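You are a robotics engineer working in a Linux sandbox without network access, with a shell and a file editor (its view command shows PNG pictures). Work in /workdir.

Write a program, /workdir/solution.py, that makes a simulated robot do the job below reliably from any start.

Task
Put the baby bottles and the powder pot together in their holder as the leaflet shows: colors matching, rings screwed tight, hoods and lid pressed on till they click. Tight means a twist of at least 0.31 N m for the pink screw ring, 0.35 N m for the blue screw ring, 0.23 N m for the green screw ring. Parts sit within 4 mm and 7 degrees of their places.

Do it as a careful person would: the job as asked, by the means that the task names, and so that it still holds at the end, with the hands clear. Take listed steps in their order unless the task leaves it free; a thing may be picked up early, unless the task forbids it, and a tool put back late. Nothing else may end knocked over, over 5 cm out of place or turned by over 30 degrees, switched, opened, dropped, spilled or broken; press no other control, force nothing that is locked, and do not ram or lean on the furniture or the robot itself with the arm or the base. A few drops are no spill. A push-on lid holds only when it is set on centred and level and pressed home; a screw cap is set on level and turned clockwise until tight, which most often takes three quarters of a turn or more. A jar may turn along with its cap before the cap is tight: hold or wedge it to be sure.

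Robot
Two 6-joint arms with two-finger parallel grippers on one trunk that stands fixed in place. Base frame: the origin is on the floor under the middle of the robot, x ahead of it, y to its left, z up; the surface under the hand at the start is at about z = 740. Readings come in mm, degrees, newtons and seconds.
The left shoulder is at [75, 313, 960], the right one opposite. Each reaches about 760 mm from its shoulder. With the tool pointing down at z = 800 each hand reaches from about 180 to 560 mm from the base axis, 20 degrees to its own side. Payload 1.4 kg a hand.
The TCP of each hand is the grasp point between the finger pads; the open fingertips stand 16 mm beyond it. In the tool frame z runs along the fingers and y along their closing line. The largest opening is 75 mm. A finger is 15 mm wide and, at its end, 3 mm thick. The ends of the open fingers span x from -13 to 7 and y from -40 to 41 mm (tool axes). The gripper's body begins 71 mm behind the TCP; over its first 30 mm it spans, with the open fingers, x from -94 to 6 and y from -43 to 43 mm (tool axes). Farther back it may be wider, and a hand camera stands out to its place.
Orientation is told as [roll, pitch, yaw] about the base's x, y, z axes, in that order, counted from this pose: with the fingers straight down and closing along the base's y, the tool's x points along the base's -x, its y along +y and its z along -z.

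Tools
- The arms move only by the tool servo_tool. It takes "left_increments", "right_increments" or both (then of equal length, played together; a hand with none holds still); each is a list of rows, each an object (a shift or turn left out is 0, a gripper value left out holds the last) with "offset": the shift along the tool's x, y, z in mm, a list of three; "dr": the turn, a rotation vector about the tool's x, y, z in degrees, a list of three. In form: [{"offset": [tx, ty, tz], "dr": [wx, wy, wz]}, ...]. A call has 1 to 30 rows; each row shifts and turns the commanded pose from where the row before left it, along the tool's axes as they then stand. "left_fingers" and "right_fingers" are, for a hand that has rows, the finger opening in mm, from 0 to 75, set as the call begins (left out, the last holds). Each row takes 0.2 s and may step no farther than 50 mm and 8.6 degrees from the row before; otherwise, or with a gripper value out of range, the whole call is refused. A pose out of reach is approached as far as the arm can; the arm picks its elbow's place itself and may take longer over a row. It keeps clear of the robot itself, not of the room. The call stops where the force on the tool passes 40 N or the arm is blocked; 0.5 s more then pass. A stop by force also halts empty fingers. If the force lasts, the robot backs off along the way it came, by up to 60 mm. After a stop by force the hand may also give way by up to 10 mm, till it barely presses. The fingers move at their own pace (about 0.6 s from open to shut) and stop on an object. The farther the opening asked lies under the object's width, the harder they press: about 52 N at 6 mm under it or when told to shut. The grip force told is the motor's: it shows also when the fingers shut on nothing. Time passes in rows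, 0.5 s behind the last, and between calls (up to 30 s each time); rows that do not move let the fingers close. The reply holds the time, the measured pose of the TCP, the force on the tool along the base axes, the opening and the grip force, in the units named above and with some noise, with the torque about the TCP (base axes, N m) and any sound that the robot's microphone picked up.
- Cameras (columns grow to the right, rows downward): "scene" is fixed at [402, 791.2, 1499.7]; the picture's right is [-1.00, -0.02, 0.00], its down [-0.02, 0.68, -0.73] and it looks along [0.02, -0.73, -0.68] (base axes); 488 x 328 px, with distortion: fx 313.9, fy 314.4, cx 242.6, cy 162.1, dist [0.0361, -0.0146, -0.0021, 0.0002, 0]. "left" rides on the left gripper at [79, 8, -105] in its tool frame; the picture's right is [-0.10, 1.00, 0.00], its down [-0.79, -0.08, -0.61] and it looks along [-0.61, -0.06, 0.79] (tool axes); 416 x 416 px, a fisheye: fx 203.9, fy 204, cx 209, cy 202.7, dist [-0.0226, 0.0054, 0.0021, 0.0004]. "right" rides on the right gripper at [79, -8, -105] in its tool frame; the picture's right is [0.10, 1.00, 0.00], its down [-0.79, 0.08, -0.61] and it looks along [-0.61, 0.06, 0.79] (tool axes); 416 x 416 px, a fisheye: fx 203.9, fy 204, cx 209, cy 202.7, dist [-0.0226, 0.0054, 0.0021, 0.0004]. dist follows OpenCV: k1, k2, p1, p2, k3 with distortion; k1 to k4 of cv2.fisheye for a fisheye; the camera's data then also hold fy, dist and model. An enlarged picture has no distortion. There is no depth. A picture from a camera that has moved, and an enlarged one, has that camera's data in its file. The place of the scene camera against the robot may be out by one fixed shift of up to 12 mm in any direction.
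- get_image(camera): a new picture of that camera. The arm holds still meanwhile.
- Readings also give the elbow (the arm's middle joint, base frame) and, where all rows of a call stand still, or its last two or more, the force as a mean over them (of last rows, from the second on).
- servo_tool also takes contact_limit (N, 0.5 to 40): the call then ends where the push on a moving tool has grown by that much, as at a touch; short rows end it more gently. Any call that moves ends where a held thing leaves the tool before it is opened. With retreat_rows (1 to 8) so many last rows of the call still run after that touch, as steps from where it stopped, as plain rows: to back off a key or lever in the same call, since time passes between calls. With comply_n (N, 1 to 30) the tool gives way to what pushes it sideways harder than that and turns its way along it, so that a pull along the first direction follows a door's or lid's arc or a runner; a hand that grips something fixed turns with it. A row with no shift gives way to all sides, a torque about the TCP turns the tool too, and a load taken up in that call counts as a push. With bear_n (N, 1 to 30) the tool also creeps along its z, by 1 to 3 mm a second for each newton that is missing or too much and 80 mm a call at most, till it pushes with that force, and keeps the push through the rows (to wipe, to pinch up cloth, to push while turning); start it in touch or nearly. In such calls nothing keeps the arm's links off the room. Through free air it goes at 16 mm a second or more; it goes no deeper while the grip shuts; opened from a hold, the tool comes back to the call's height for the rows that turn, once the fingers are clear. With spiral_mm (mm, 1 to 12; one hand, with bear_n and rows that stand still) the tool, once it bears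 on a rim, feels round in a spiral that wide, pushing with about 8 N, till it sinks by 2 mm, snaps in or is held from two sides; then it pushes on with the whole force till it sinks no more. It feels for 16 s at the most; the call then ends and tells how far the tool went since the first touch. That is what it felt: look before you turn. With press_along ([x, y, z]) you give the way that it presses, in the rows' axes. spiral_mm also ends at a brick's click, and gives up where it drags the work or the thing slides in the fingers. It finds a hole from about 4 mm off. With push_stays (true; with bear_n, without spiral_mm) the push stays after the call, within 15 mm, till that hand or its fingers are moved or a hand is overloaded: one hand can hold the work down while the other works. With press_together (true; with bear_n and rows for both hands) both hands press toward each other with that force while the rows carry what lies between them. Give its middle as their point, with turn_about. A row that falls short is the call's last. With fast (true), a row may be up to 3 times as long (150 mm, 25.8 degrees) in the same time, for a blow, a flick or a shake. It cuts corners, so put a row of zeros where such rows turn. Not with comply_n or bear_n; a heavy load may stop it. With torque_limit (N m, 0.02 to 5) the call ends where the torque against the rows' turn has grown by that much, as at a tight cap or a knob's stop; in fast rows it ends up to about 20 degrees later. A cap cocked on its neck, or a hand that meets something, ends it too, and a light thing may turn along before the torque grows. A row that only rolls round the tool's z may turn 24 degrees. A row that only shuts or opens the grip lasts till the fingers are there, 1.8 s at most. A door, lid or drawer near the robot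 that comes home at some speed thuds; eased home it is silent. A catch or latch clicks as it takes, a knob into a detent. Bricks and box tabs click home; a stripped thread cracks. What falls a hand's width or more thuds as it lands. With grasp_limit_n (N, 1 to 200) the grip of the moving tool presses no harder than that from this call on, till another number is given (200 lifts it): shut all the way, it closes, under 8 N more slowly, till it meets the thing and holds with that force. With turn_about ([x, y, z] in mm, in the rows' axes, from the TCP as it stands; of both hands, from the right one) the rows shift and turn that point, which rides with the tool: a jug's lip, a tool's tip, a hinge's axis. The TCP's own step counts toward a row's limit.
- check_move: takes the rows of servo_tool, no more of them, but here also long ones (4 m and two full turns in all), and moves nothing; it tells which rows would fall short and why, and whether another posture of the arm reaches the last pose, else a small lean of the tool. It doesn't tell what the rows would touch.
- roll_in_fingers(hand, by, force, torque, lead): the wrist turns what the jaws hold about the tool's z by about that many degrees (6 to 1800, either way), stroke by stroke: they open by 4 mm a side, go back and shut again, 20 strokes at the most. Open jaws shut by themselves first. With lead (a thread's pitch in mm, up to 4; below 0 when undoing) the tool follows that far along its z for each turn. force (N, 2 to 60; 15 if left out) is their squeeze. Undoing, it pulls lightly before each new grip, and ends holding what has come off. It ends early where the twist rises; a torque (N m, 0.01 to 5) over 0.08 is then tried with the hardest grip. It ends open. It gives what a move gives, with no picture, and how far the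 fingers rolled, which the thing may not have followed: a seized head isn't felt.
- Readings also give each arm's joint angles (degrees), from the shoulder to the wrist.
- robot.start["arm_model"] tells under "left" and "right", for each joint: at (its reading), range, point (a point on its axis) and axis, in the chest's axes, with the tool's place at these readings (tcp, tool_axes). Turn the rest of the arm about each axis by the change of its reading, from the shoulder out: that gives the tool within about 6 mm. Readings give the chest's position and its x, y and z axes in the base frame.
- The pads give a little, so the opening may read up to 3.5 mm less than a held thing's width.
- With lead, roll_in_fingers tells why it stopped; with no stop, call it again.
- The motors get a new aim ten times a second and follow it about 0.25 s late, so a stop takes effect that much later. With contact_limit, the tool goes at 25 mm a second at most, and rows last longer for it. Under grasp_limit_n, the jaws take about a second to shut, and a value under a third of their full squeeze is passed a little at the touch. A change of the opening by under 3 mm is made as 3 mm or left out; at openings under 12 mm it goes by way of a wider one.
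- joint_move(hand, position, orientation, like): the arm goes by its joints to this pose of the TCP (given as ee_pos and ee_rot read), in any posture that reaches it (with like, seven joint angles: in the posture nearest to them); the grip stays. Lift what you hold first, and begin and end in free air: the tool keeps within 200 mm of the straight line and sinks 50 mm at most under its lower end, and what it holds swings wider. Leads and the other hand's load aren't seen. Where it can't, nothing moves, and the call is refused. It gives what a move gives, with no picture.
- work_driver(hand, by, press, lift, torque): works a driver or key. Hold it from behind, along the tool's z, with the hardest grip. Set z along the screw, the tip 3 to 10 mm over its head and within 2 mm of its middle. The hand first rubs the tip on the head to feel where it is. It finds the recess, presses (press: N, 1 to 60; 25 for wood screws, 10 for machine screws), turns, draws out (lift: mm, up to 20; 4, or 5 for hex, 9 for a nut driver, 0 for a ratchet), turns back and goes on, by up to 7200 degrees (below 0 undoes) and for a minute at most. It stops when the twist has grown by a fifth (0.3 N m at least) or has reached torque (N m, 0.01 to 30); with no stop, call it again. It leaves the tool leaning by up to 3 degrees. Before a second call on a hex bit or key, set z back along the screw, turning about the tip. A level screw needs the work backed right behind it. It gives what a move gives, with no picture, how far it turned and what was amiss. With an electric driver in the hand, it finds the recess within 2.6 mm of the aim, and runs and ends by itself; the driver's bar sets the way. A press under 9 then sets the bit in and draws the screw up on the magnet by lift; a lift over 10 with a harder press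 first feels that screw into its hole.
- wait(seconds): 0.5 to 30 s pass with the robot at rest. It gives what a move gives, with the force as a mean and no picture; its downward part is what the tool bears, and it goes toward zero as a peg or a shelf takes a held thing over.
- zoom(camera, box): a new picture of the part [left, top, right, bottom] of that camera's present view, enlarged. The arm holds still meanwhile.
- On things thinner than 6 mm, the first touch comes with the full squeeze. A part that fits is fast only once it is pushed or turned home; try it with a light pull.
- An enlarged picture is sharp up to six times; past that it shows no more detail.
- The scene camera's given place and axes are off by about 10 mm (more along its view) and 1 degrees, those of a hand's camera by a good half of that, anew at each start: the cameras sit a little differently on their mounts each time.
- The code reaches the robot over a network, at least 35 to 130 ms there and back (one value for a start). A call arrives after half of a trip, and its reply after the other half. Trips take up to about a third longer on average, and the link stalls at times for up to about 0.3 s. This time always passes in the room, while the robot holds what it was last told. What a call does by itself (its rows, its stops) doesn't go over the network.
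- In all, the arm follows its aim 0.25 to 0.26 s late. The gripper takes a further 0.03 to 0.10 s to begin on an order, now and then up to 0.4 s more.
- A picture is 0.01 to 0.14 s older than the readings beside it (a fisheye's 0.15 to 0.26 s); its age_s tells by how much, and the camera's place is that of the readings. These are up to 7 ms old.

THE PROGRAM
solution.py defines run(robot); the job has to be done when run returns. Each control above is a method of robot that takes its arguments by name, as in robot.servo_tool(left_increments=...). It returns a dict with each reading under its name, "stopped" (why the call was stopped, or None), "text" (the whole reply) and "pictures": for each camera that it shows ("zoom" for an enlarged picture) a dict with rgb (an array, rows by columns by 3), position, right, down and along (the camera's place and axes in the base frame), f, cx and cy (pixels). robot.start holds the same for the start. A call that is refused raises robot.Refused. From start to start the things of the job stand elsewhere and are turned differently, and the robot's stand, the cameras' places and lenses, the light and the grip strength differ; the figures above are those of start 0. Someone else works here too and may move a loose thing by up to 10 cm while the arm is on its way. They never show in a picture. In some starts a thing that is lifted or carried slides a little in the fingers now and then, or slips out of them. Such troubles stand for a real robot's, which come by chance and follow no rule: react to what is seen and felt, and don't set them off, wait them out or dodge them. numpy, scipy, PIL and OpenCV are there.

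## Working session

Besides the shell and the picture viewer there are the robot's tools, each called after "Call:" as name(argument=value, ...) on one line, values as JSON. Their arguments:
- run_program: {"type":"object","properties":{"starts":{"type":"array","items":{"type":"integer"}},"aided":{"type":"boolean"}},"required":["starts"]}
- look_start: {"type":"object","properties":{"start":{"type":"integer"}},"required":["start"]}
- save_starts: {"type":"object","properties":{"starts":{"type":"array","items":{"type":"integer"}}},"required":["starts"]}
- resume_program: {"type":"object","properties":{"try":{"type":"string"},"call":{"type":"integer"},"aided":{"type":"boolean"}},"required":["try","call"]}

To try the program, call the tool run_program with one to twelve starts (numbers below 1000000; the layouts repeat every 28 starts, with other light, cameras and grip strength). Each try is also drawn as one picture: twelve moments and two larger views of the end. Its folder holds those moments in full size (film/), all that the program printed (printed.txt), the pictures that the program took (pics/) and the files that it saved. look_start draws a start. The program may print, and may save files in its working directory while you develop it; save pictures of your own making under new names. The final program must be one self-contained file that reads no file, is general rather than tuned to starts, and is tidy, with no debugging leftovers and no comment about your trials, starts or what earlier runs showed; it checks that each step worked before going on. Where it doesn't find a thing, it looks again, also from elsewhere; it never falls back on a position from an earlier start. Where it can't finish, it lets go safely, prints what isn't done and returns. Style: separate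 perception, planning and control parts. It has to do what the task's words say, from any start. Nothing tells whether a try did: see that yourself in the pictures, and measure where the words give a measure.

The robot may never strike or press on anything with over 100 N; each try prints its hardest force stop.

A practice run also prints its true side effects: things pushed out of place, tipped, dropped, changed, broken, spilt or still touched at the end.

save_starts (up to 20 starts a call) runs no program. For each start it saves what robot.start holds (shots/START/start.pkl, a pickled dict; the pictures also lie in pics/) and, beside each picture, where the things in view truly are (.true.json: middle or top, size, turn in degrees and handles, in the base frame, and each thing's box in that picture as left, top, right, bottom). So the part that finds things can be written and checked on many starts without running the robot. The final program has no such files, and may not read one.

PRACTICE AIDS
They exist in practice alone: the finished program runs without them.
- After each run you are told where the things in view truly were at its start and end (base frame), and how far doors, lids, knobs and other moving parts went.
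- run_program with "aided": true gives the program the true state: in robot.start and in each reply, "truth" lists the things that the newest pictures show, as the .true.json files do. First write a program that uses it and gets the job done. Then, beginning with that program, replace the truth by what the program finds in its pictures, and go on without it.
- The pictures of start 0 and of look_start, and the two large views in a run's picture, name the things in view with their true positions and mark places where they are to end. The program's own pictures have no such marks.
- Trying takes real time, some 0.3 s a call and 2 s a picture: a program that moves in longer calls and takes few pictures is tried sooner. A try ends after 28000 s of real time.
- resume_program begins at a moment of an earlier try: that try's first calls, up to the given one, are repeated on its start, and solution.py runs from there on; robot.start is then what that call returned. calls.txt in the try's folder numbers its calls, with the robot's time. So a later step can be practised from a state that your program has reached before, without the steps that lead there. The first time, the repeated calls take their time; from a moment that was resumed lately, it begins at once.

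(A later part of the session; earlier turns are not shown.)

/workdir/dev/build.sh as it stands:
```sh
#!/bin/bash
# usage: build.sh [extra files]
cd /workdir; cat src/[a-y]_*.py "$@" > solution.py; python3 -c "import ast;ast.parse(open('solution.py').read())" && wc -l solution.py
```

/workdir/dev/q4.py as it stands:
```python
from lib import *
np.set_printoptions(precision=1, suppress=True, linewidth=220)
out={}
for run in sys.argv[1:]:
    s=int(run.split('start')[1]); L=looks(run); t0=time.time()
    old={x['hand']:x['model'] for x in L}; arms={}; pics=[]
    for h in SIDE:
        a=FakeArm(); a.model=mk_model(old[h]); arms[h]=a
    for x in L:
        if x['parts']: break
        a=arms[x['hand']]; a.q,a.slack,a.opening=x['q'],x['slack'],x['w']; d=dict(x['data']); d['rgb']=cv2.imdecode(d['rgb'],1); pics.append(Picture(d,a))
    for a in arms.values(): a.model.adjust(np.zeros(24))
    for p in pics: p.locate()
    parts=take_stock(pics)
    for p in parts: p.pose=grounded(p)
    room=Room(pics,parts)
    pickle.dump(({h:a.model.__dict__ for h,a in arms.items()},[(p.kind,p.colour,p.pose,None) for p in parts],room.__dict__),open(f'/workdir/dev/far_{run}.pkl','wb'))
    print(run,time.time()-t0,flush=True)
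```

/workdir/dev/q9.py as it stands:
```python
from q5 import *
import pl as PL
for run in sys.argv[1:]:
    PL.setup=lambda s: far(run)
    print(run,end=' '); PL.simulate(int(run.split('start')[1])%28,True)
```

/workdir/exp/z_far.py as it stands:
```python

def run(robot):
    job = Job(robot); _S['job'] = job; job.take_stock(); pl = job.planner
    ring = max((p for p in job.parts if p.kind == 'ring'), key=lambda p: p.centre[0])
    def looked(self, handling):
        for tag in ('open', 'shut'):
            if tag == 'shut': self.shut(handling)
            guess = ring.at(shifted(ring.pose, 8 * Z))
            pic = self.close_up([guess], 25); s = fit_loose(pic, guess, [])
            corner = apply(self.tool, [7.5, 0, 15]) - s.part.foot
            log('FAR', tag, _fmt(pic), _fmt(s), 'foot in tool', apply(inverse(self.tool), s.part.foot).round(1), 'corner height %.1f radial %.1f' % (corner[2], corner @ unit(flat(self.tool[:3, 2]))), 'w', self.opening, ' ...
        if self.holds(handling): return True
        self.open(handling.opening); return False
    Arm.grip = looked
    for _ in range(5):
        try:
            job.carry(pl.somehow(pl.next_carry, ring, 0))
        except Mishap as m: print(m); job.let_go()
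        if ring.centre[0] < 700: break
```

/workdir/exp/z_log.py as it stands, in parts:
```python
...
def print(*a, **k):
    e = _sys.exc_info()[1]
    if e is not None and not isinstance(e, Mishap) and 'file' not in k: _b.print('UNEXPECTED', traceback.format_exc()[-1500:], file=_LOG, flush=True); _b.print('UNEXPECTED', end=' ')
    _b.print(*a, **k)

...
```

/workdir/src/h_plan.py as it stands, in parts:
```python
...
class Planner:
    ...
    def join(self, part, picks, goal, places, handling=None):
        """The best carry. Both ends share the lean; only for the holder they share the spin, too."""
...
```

```bash
sleep 575; cat /workdir/dev/o1.txt /workdir/dev/o2.txt | cut -c1-200
```

```text
060_start84 31.739621877670288
060_start85 33.100252866744995
061_start114 33.132925271987915
068_start115 31.946423768997192
068_start116 33.49350571632385
068_start117 31.342759132385254
060_start90 33.20334339141846
068_start119 30.76217746734619
060_start92 33.07087206840515
061_start93 30.821446657180786
061_start94 32.8790078163147
068_start124 32.18662190437317
061_start97 31.83462142944336
060_start84 0 ok 25 carries 89s hR:tvent(-1,-1|4)>474,-38 hL:ateat(0,0|0)>363,292 hL:bbottle(0,0|0)>385,358 hL:bwell(32,32|6)>356,100 L:cpot(2,2|1) L:bbottle(0,0|0) L:gbottle(5,5|0) L:pbottle(25,25|1)
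060_start85 1 ok 22 carries 71s hR:pring(0,0|0)>481,-324 hR:gwell(7,7|5)>298,-80 L:cpot(-2,-2|1) L:pbottle(0,0|0) L:bbottle(10,10|0) R:gbottle(29,29|2) R:tvent(-20,59|6) R:tvent(0,1|5)>481,-148 L:tven
061_start98 32.65485644340515
060_start99 32.37826728820801
068_start156 31.874829292297363
061_start101 30.46090531349182
061_start102 32.03745937347412
066_start103 33.679197549819946
068_start132 34.751914501190186
066_start105 32.219038248062134
066_start107 34.25112199783325
066_start108 32.94982171058655
066_start109 32.46514177322388
060_start82 31.225563049316406
066_start111 31.00904941558838
061_start98 14 ok 20 carries 56s hL:gbottle(0,0|0)>348,402 hL:bbottle(0,0|0)>392,116 hR:gwell(5,5|5)>297,0 L:cpot(0,0|1) L:gbottle(0,0|0) L:bbottle(0,0|0) L:pbottle(39,39|3) R:tvent(-25,55|4) R:tvent(
060_start99 15 ok 23 carries 75s hL:ylid(5,5|1)>363,292 hR:phood(7,7|0)>473,-324 hR:gwell(5,5|5)>363,40 L:cpot(2,2|1) R:pbottle(7,7|0) L:gbottle(7,7|0) L:bbottle(37,37|3) R:tvent(43,-37|3) R:tvent(17,
```

```bash
sleep 578; tail -n 8 /workdir/dev/o1.txt /workdir/dev/o2.txt | cut -c1-100
```

```text
==> /workdir/dev/o1.txt <==
060_start85 1 ok 22 carries 71s hR:pring(0,0|0)>481,-324 hR:gwell(7,7|5)>298,-80 L:cpot(-2,-2|1) L:p
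061_start114 2 ok 23 carries 79s hR:ghood(0,0|1)>339,-412 hR:bbottle(0,0|0)>295,-60 hR:gwell(7,7|5)>
068_start115 3 ok 22 carries 67s hL:ateat(0,0|0)>429,358 hR:ateat(0,0|0)>363,-434 hL:bwell(10,10|5)>
068_start116 4 ok 20 carries 55s hL:ghood(0,0|0)>348,358 hR:cpot(0,0|1)>436,-478 hR:gwell(2,2|5)>304
068_start117 5 ok 21 carries 77s hL:phood(0,0|2)>367,468 hL:gbottle(5,5|0)>455,314 hR:gwell(12,12|5)
060_start90 6 ok 21 carries 68s hR:gring(0,0|0)>341,-192 hL:gbottle(0,0|0)>473,336 hR:gwell(0,0|5)>2
068_start119 7 ok 29 carries 137s hR:pring(2,2|0)>447,-500 hR:tvent(1,1|4)>536,-411 hR:tvent(-1,-3|5
060_start92 8 ok 20 carries 70s L:cpot(22,22|1)>279,28 R:cpot(0,0|1) L:pbottle(5,5|0) L:bbottle(14,1

==> /workdir/dev/o2.txt <==
061_start101 17 ok 24 carries 81s hL:pbottle(2,2|0)>368,424 hR:ateat(10,10|0)>434,50 hR:gbottle(0,0|
061_start102 18 ok 21 carries 52s hR:gwell(-2,-2|5)>433,-106 R:cpot(35,35|4) L:pbottle(2,2|0) R:gbot
066_start103 19 ok 23 carries 78s hL:ghood(5,5|0)>495,402 hL:gbottle(0,0|0)>495,314 hR:bwell(2,2|6)>
068_start132 20 ok 18 carries 59s R:cpot(2,2|1) L:pbottle(12,12|0) R:gbottle(5,5|0) R:bbottle(0,0|0)
066_start105 21 ok 21 carries 43s hR:ateat(0,0|0)>457,-302 hR:bwell(-7,-7|6)>355,-80 L:cpot(0,0|1) R
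066_start107 23 ok 20 carries 41s hL:pbottle(0,0|0)>447,402 hR:ylid(5,5|1)>359,-192 hR:gwell(0,0|5)>
066_start108 24 ok 24 carries 103s hL:pring(0,0|0)>343,468 hR:gring(0,0|0)>343,-214 hR:tvent(0,1|3)>
066_start109 25 ok 23 carries 68s hL:ghood(2,2|0)>367,446 hL:bhood(2,2|1)>433,402 hR:bwell(20,20|6)>
```

```bash
sleep 500; grep -h "carries\|Error" /workdir/dev/o1.txt /workdir/dev/o2.txt | python3 -c "
import sys,re
for l in sys.stdin:
    w=l.split(); print(' '.join(w[:6]), ' '.join(x for x in w[6:] if re.search(r'\|(\d+)\)',x) and (int(re.search(r'\|(\d+)\)',x).group(1))>6 or '*' in x)))
"
```

```text
060_start84 0 ok 25 carries 89s 
060_start85 1 ok 22 carries 71s 
061_start114 2 ok 23 carries 79s 
068_start115 3 ok 22 carries 67s 
068_start116 4 ok 20 carries 55s 
068_start117 5 ok 21 carries 77s R:tvent*(36,38|6)>367,-410
060_start90 6 ok 21 carries 68s 
068_start119 7 ok 29 carries 137s hR:gwell(55,55|12)>447,-280 R:tvent*(50,51|7)>448,28
060_start92 8 ok 20 carries 70s 
061_start93 9 ok 21 carries 56s 
061_start94 10 ok 23 carries 73s R:tvent*(36,33|6)>480,-105
068_start124 12 ok 21 carries 63s 
061_start97 13 ok 21 carries 41s 
061_start98 14 ok 20 carries 56s R:tvent(53,-25|8) R:ateat(-12,-12|8)
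060_start99 15 ok 23 carries 75s 
068_start156 16 ok 24 carries 63s R:bring*(55,55|5)>465,-456
061_start101 17 ok 24 carries 81s 
061_start102 18 ok 21 carries 52s 
066_start103 19 ok 23 carries 78s 
068_start132 20 ok 18 carries 59s 
066_start105 21 ok 21 carries 43s 
066_start107 23 ok 20 carries 41s 
066_start108 24 ok 24 carries 103s 
066_start109 25 ok 23 carries 68s R:tvent*(20,16|5)>389,-258
060_start82 26 ok 24 carries 75s 
066_start111 27 ok 24 carries 74s 
```

```bash
cd /workdir; pgrep -fa "q9.py|q4.py"; dev/build.sh exp/z_log.py exp/zz.py exp/z_far.py
```

```text
3104 solution.py
```

Call:
run_program(starts=[67,95,179,207], aided=true)

```text
start 67: the program ran to its end; ended at 113 s after 62 calls; force stops 0; side effects: none; picture: runs/073_start67/film.png
truly, at the start (base frame, mm): bottle holder middle [566.0, 30.0, 757.0], turned -91.0 degrees; pink baby bottle middle [720.0, 413.0, 796.0], turned 9.0 degrees; vent tube middle [671.0, -362.0, 752.0], turned -117.0 degrees; rubber teat middle [424.0, -233.0, 758.0], turned -31.0 degrees; blue baby bottle middle [441.0, 161.0, 796.0], turned -152.0 degrees; vent tube middle [411.0, -403.0, 752.0], turned 109.0 degrees; rubber teat middle [414.0, -171.0, 758.0], turned 66.0 degrees; green baby bottle middle [672.0, 246.0, 796.0], turned 60.0 degrees; vent tube middle [471.0, -59.0, 752.0], turned 17.0 degrees; rubber teat middle [494.0, -405.0, 758.0], turned 123.0 degrees; milk powder pot middle [731.0, 114.0, 770.0], turned -175.0 degrees; pink screw ring middle [391.0, 64.0, 751.0], turned 150.0 degrees; pink bottle hood middle [443.0, 386.0, 762.0], turned 2.0 degrees; blue screw ring middle [781.0, -265.0, 751.0], turned 176.0 degrees; blue bottle hood middle [542.0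, 300.0, 762.0], turned -42.0 degrees; green screw ring middle [517.0, -206.0, 751.0], turned 48.0 degrees
truly, at the end (base frame, mm): bottle holder middle [566.0, 30.0, 757.0], turned -91.0 degrees; pink baby bottle middle [720.0, 413.0, 796.0], turned 9.0 degrees; vent tube middle [671.0, -362.0, 752.0], turned -117.0 degrees; rubber teat middle [424.0, -233.0, 758.0], turned -31.0 degrees; blue baby bottle middle [441.0, 161.0, 796.0], turned -152.0 degrees; vent tube middle [411.0, -403.0, 752.0], turned 109.0 degrees; rubber teat middle [414.0, -171.0, 758.0], turned 66.0 degrees; green baby bottle middle [672.0, 246.0, 796.0], turned 60.0 degrees; vent tube middle [471.0, -59.0, 752.0], turned 17.0 degrees; rubber teat middle [494.0, -405.0, 758.0], turned 123.0 degrees; milk powder pot middle [731.0, 114.0, 770.0], turned -175.0 degrees; pink screw ring middle [391.0, 64.0, 751.0], turned 150.0 degrees; pink bottle hood middle [443.0, 386.0, 762.0], turned 2.0 degrees; blue screw ring middle [393.0, 224.0, 751.0], turned 176.0 degrees; blue bottle hood middle [542.0, 300.0, 762.0], turned -42.0 degrees; green screw ring middle [517.0, -206.0, 751.0], turned 48.0 degrees

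start 95: the program ran to its end; ended at 108 s after 60 calls; force stops 0; side effects: none; picture: runs/073_start95/film.png
truly, at the start (base frame, mm): bottle holder middle [566.0, 30.0, 757.0], turned -91.0 degrees; pink baby bottle middle [720.0, 413.0, 796.0], turned 9.0 degrees; vent tube middle [671.0, -362.0, 752.0], turned -117.0 degrees; rubber teat middle [424.0, -233.0, 758.0], turned -31.0 degrees; blue baby bottle middle [441.0, 161.0, 796.0], turned -152.0 degrees; vent tube middle [411.0, -403.0, 752.0], turned 109.0 degrees; rubber teat middle [414.0, -171.0, 758.0], turned 66.0 degrees; green baby bottle middle [672.0, 246.0, 796.0], turned 60.0 degrees; vent tube middle [471.0, -59.0, 752.0], turned 17.0 degrees; rubber teat middle [494.0, -405.0, 758.0], turned 123.0 degrees; milk powder pot middle [731.0, 114.0, 770.0], turned -175.0 degrees; pink screw ring middle [391.0, 64.0, 751.0], turned 150.0 degrees; pink bottle hood middle [443.0, 386.0, 762.0], turned 2.0 degrees; blue screw ring middle [781.0, -265.0, 751.0], turned 176.0 degrees; blue bottle hood middle [542.0, 300.0, 762.0], turned -42.0 degrees; green screw ring middle [517.0, -206.0, 751.0], turned 48.0 degrees
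truly, at the end (base frame, mm): bottle holder middle [566.0, 30.0, 757.0], turned -91.0 degrees; pink baby bottle middle [720.0, 413.0, 796.0], turned 9.0 degrees; vent tube middle [671.0, -362.0, 752.0], turned -117.0 degrees; rubber teat middle [424.0, -233.0, 758.0], turned -31.0 degrees; blue baby bottle middle [441.0, 161.0, 796.0], turned -152.0 degrees; vent tube middle [411.0, -403.0, 752.0], turned 109.0 degrees; rubber teat middle [414.0, -171.0, 758.0], turned 66.0 degrees; green baby bottle middle [672.0, 246.0, 796.0], turned 60.0 degrees; vent tube middle [471.0, -59.0, 752.0], turned 17.0 degrees; rubber teat middle [494.0, -405.0, 758.0], turned 123.0 degrees; milk powder pot middle [731.0, 114.0, 770.0], turned -175.0 degrees; pink screw ring middle [391.0, 64.0, 751.0], turned 150.0 degrees; pink bottle hood middle [443.0, 386.0, 762.0], turned 2.0 degrees; blue screw ring middle [391.0, 227.0, 751.0], turned -175.0 degrees; blue bottle hood middle [542.0, 300.0, 762.0], turned -42.0 degrees; green screw ring middle [517.0, -206.0, 751.0], turned 48.0 degrees

start 179: the program ran to its end; ended at 104 s after 59 calls; force stops 0; side effects: none; picture: runs/073_start179/film.png
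truly, at the start (base frame, mm): bottle holder middle [566.0, 30.0, 757.0], turned -91.0 degrees; pink baby bottle middle [720.0, 413.0, 796.0], turned 9.0 degrees; vent tube middle [671.0, -362.0, 752.0], turned -117.0 degrees; rubber teat middle [424.0, -233.0, 758.0], turned -31.0 degrees; blue baby bottle middle [441.0, 161.0, 796.0], turned -152.0 degrees; vent tube middle [411.0, -403.0, 752.0], turned 109.0 degrees; rubber teat middle [414.0, -171.0, 758.0], turned 66.0 degrees; green baby bottle middle [672.0, 246.0, 796.0], turned 60.0 degrees; vent tube middle [471.0, -59.0, 752.0], turned 17.0 degrees; rubber teat middle [494.0, -405.0, 758.0], turned 123.0 degrees; milk powder pot middle [731.0, 114.0, 770.0], turned -175.0 degrees; pink screw ring middle [391.0, 64.0, 751.0], turned 150.0 degrees; pink bottle hood middle [443.0, 386.0, 762.0], turned 2.0 degrees; blue screw ring middle [781.0, -265.0, 751.0], turned 176.0 degrees; blue bottle hood middle [542.0, 300.0, 762.0], turned -42.0 degrees; green screw ring middle [517.0, -206.0, 751.0], turned 48.0 degrees
truly, at the end (base frame, mm): bottle holder middle [566.0, 30.0, 757.0], turned -91.0 degrees; pink baby bottle middle [720.0, 413.0, 796.0], turned 9.0 degrees; vent tube middle [671.0, -362.0, 752.0], turned -117.0 degrees; rubber teat middle [424.0, -233.0, 758.0], turned -31.0 degrees; blue baby bottle middle [441.0, 161.0, 796.0], turned -152.0 degrees; vent tube middle [411.0, -403.0, 752.0], turned 109.0 degrees; rubber teat middle [414.0, -171.0, 758.0], turned 66.0 degrees; green baby bottle middle [672.0, 246.0, 796.0], turned 60.0 degrees; vent tube middle [471.0, -59.0, 752.0], turned 17.0 degrees; rubber teat middle [494.0, -405.0, 758.0], turned 123.0 degrees; milk powder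 pot middle [731.0, 114.0, 770.0], turned -175.0 degrees; pink screw ring middle [391.0, 64.0, 751.0], turned 150.0 degrees; pink bottle hood middle [443.0, 386.0, 762.0], turned 2.0 degrees; blue screw ring middle [458.0, 90.0, 751.0], turned -175.0 degrees; blue bottle hood middle [542.0, 300.0, 762.0], turned -42.0 degrees; green screw ring middle [517.0, -206.0, 751.0], turned 48.0 degrees

start 207: the program ran to its end; ended at 112 s after 61 calls; force stops 0; side effects: none; picture: runs/073_start207/film.png
truly, at the start (base frame, mm): bottle holder middle [566.0, 30.0, 757.0], turned -91.0 degrees; pink baby bottle middle [720.0, 413.0, 796.0], turned 9.0 degrees; vent tube middle [671.0, -362.0, 752.0], turned -117.0 degrees; rubber teat middle [424.0, -233.0, 758.0], turned -31.0 degrees; blue baby bottle middle [441.0, 161.0, 796.0], turned -152.0 degrees; vent tube middle [412.0, -403.0, 752.0], turned 109.0 degrees; rubber teat middle [414.0, -171.0, 758.0], turned 66.0 degrees; green baby bottle middle [672.0, 247.0, 796.0], turned 60.0 degrees; vent tube middle [471.0, -59.0, 752.0], turned 17.0 degrees; rubber teat middle [494.0, -405.0, 758.0], turned 123.0 degrees; milk powder pot middle [731.0, 114.0, 770.0], turned -175.0 degrees; pink screw ring middle [391.0, 64.0, 751.0], turned 150.0 degrees; pink bottle hood middle [443.0, 386.0, 762.0], turned 2.0 degrees; blue screw ring middle [781.0, -264.0, 751.0], turned 176.0 degrees; blue bottle hood middle [541.0, 301.0, 762.0], turned -42.0 degrees; green screw ring middle [517.0, -206.0, 751.0], turned 48.0 degrees
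truly, at the end (base frame, mm): bottle holder middle [566.0, 30.0, 757.0], turned -91.0 degrees; pink baby bottle middle [720.0, 413.0, 796.0], turned 9.0 degrees; vent tube middle [671.0, -362.0, 752.0], turned -117.0 degrees; rubber teat middle [424.0, -233.0, 758.0], turned -31.0 degrees; blue baby bottle middle [441.0, 161.0, 796.0], turned -152.0 degrees; vent tube middle [412.0, -403.0, 752.0], turned 109.0 degrees; rubber teat middle [414.0, -171.0, 758.0], turned 66.0 degrees; green baby bottle middle [672.0, 247.0, 796.0], turned 60.0 degrees; vent tube middle [471.0, -59.0, 752.0], turned 17.0 degrees; rubber teat middle [494.0, -405.0, 758.0], turned 123.0 degrees; milk powder pot middle [731.0, 114.0, 770.0], turned -175.0 degrees; pink screw ring middle [391.0, 64.0, 751.0], turned 150.0 degrees; pink bottle hood middle [443.0, 386.0, 762.0], turned 2.0 degrees; blue screw ring middle [394.0, 226.0, 751.0], turned -180.0 degrees; blue bottle hood middle [541.0, 301.0, 762.0], turned -42.0 degrees; green screw ring middle [517.0, -206.0, 751.0], turned 48.0 degrees
```

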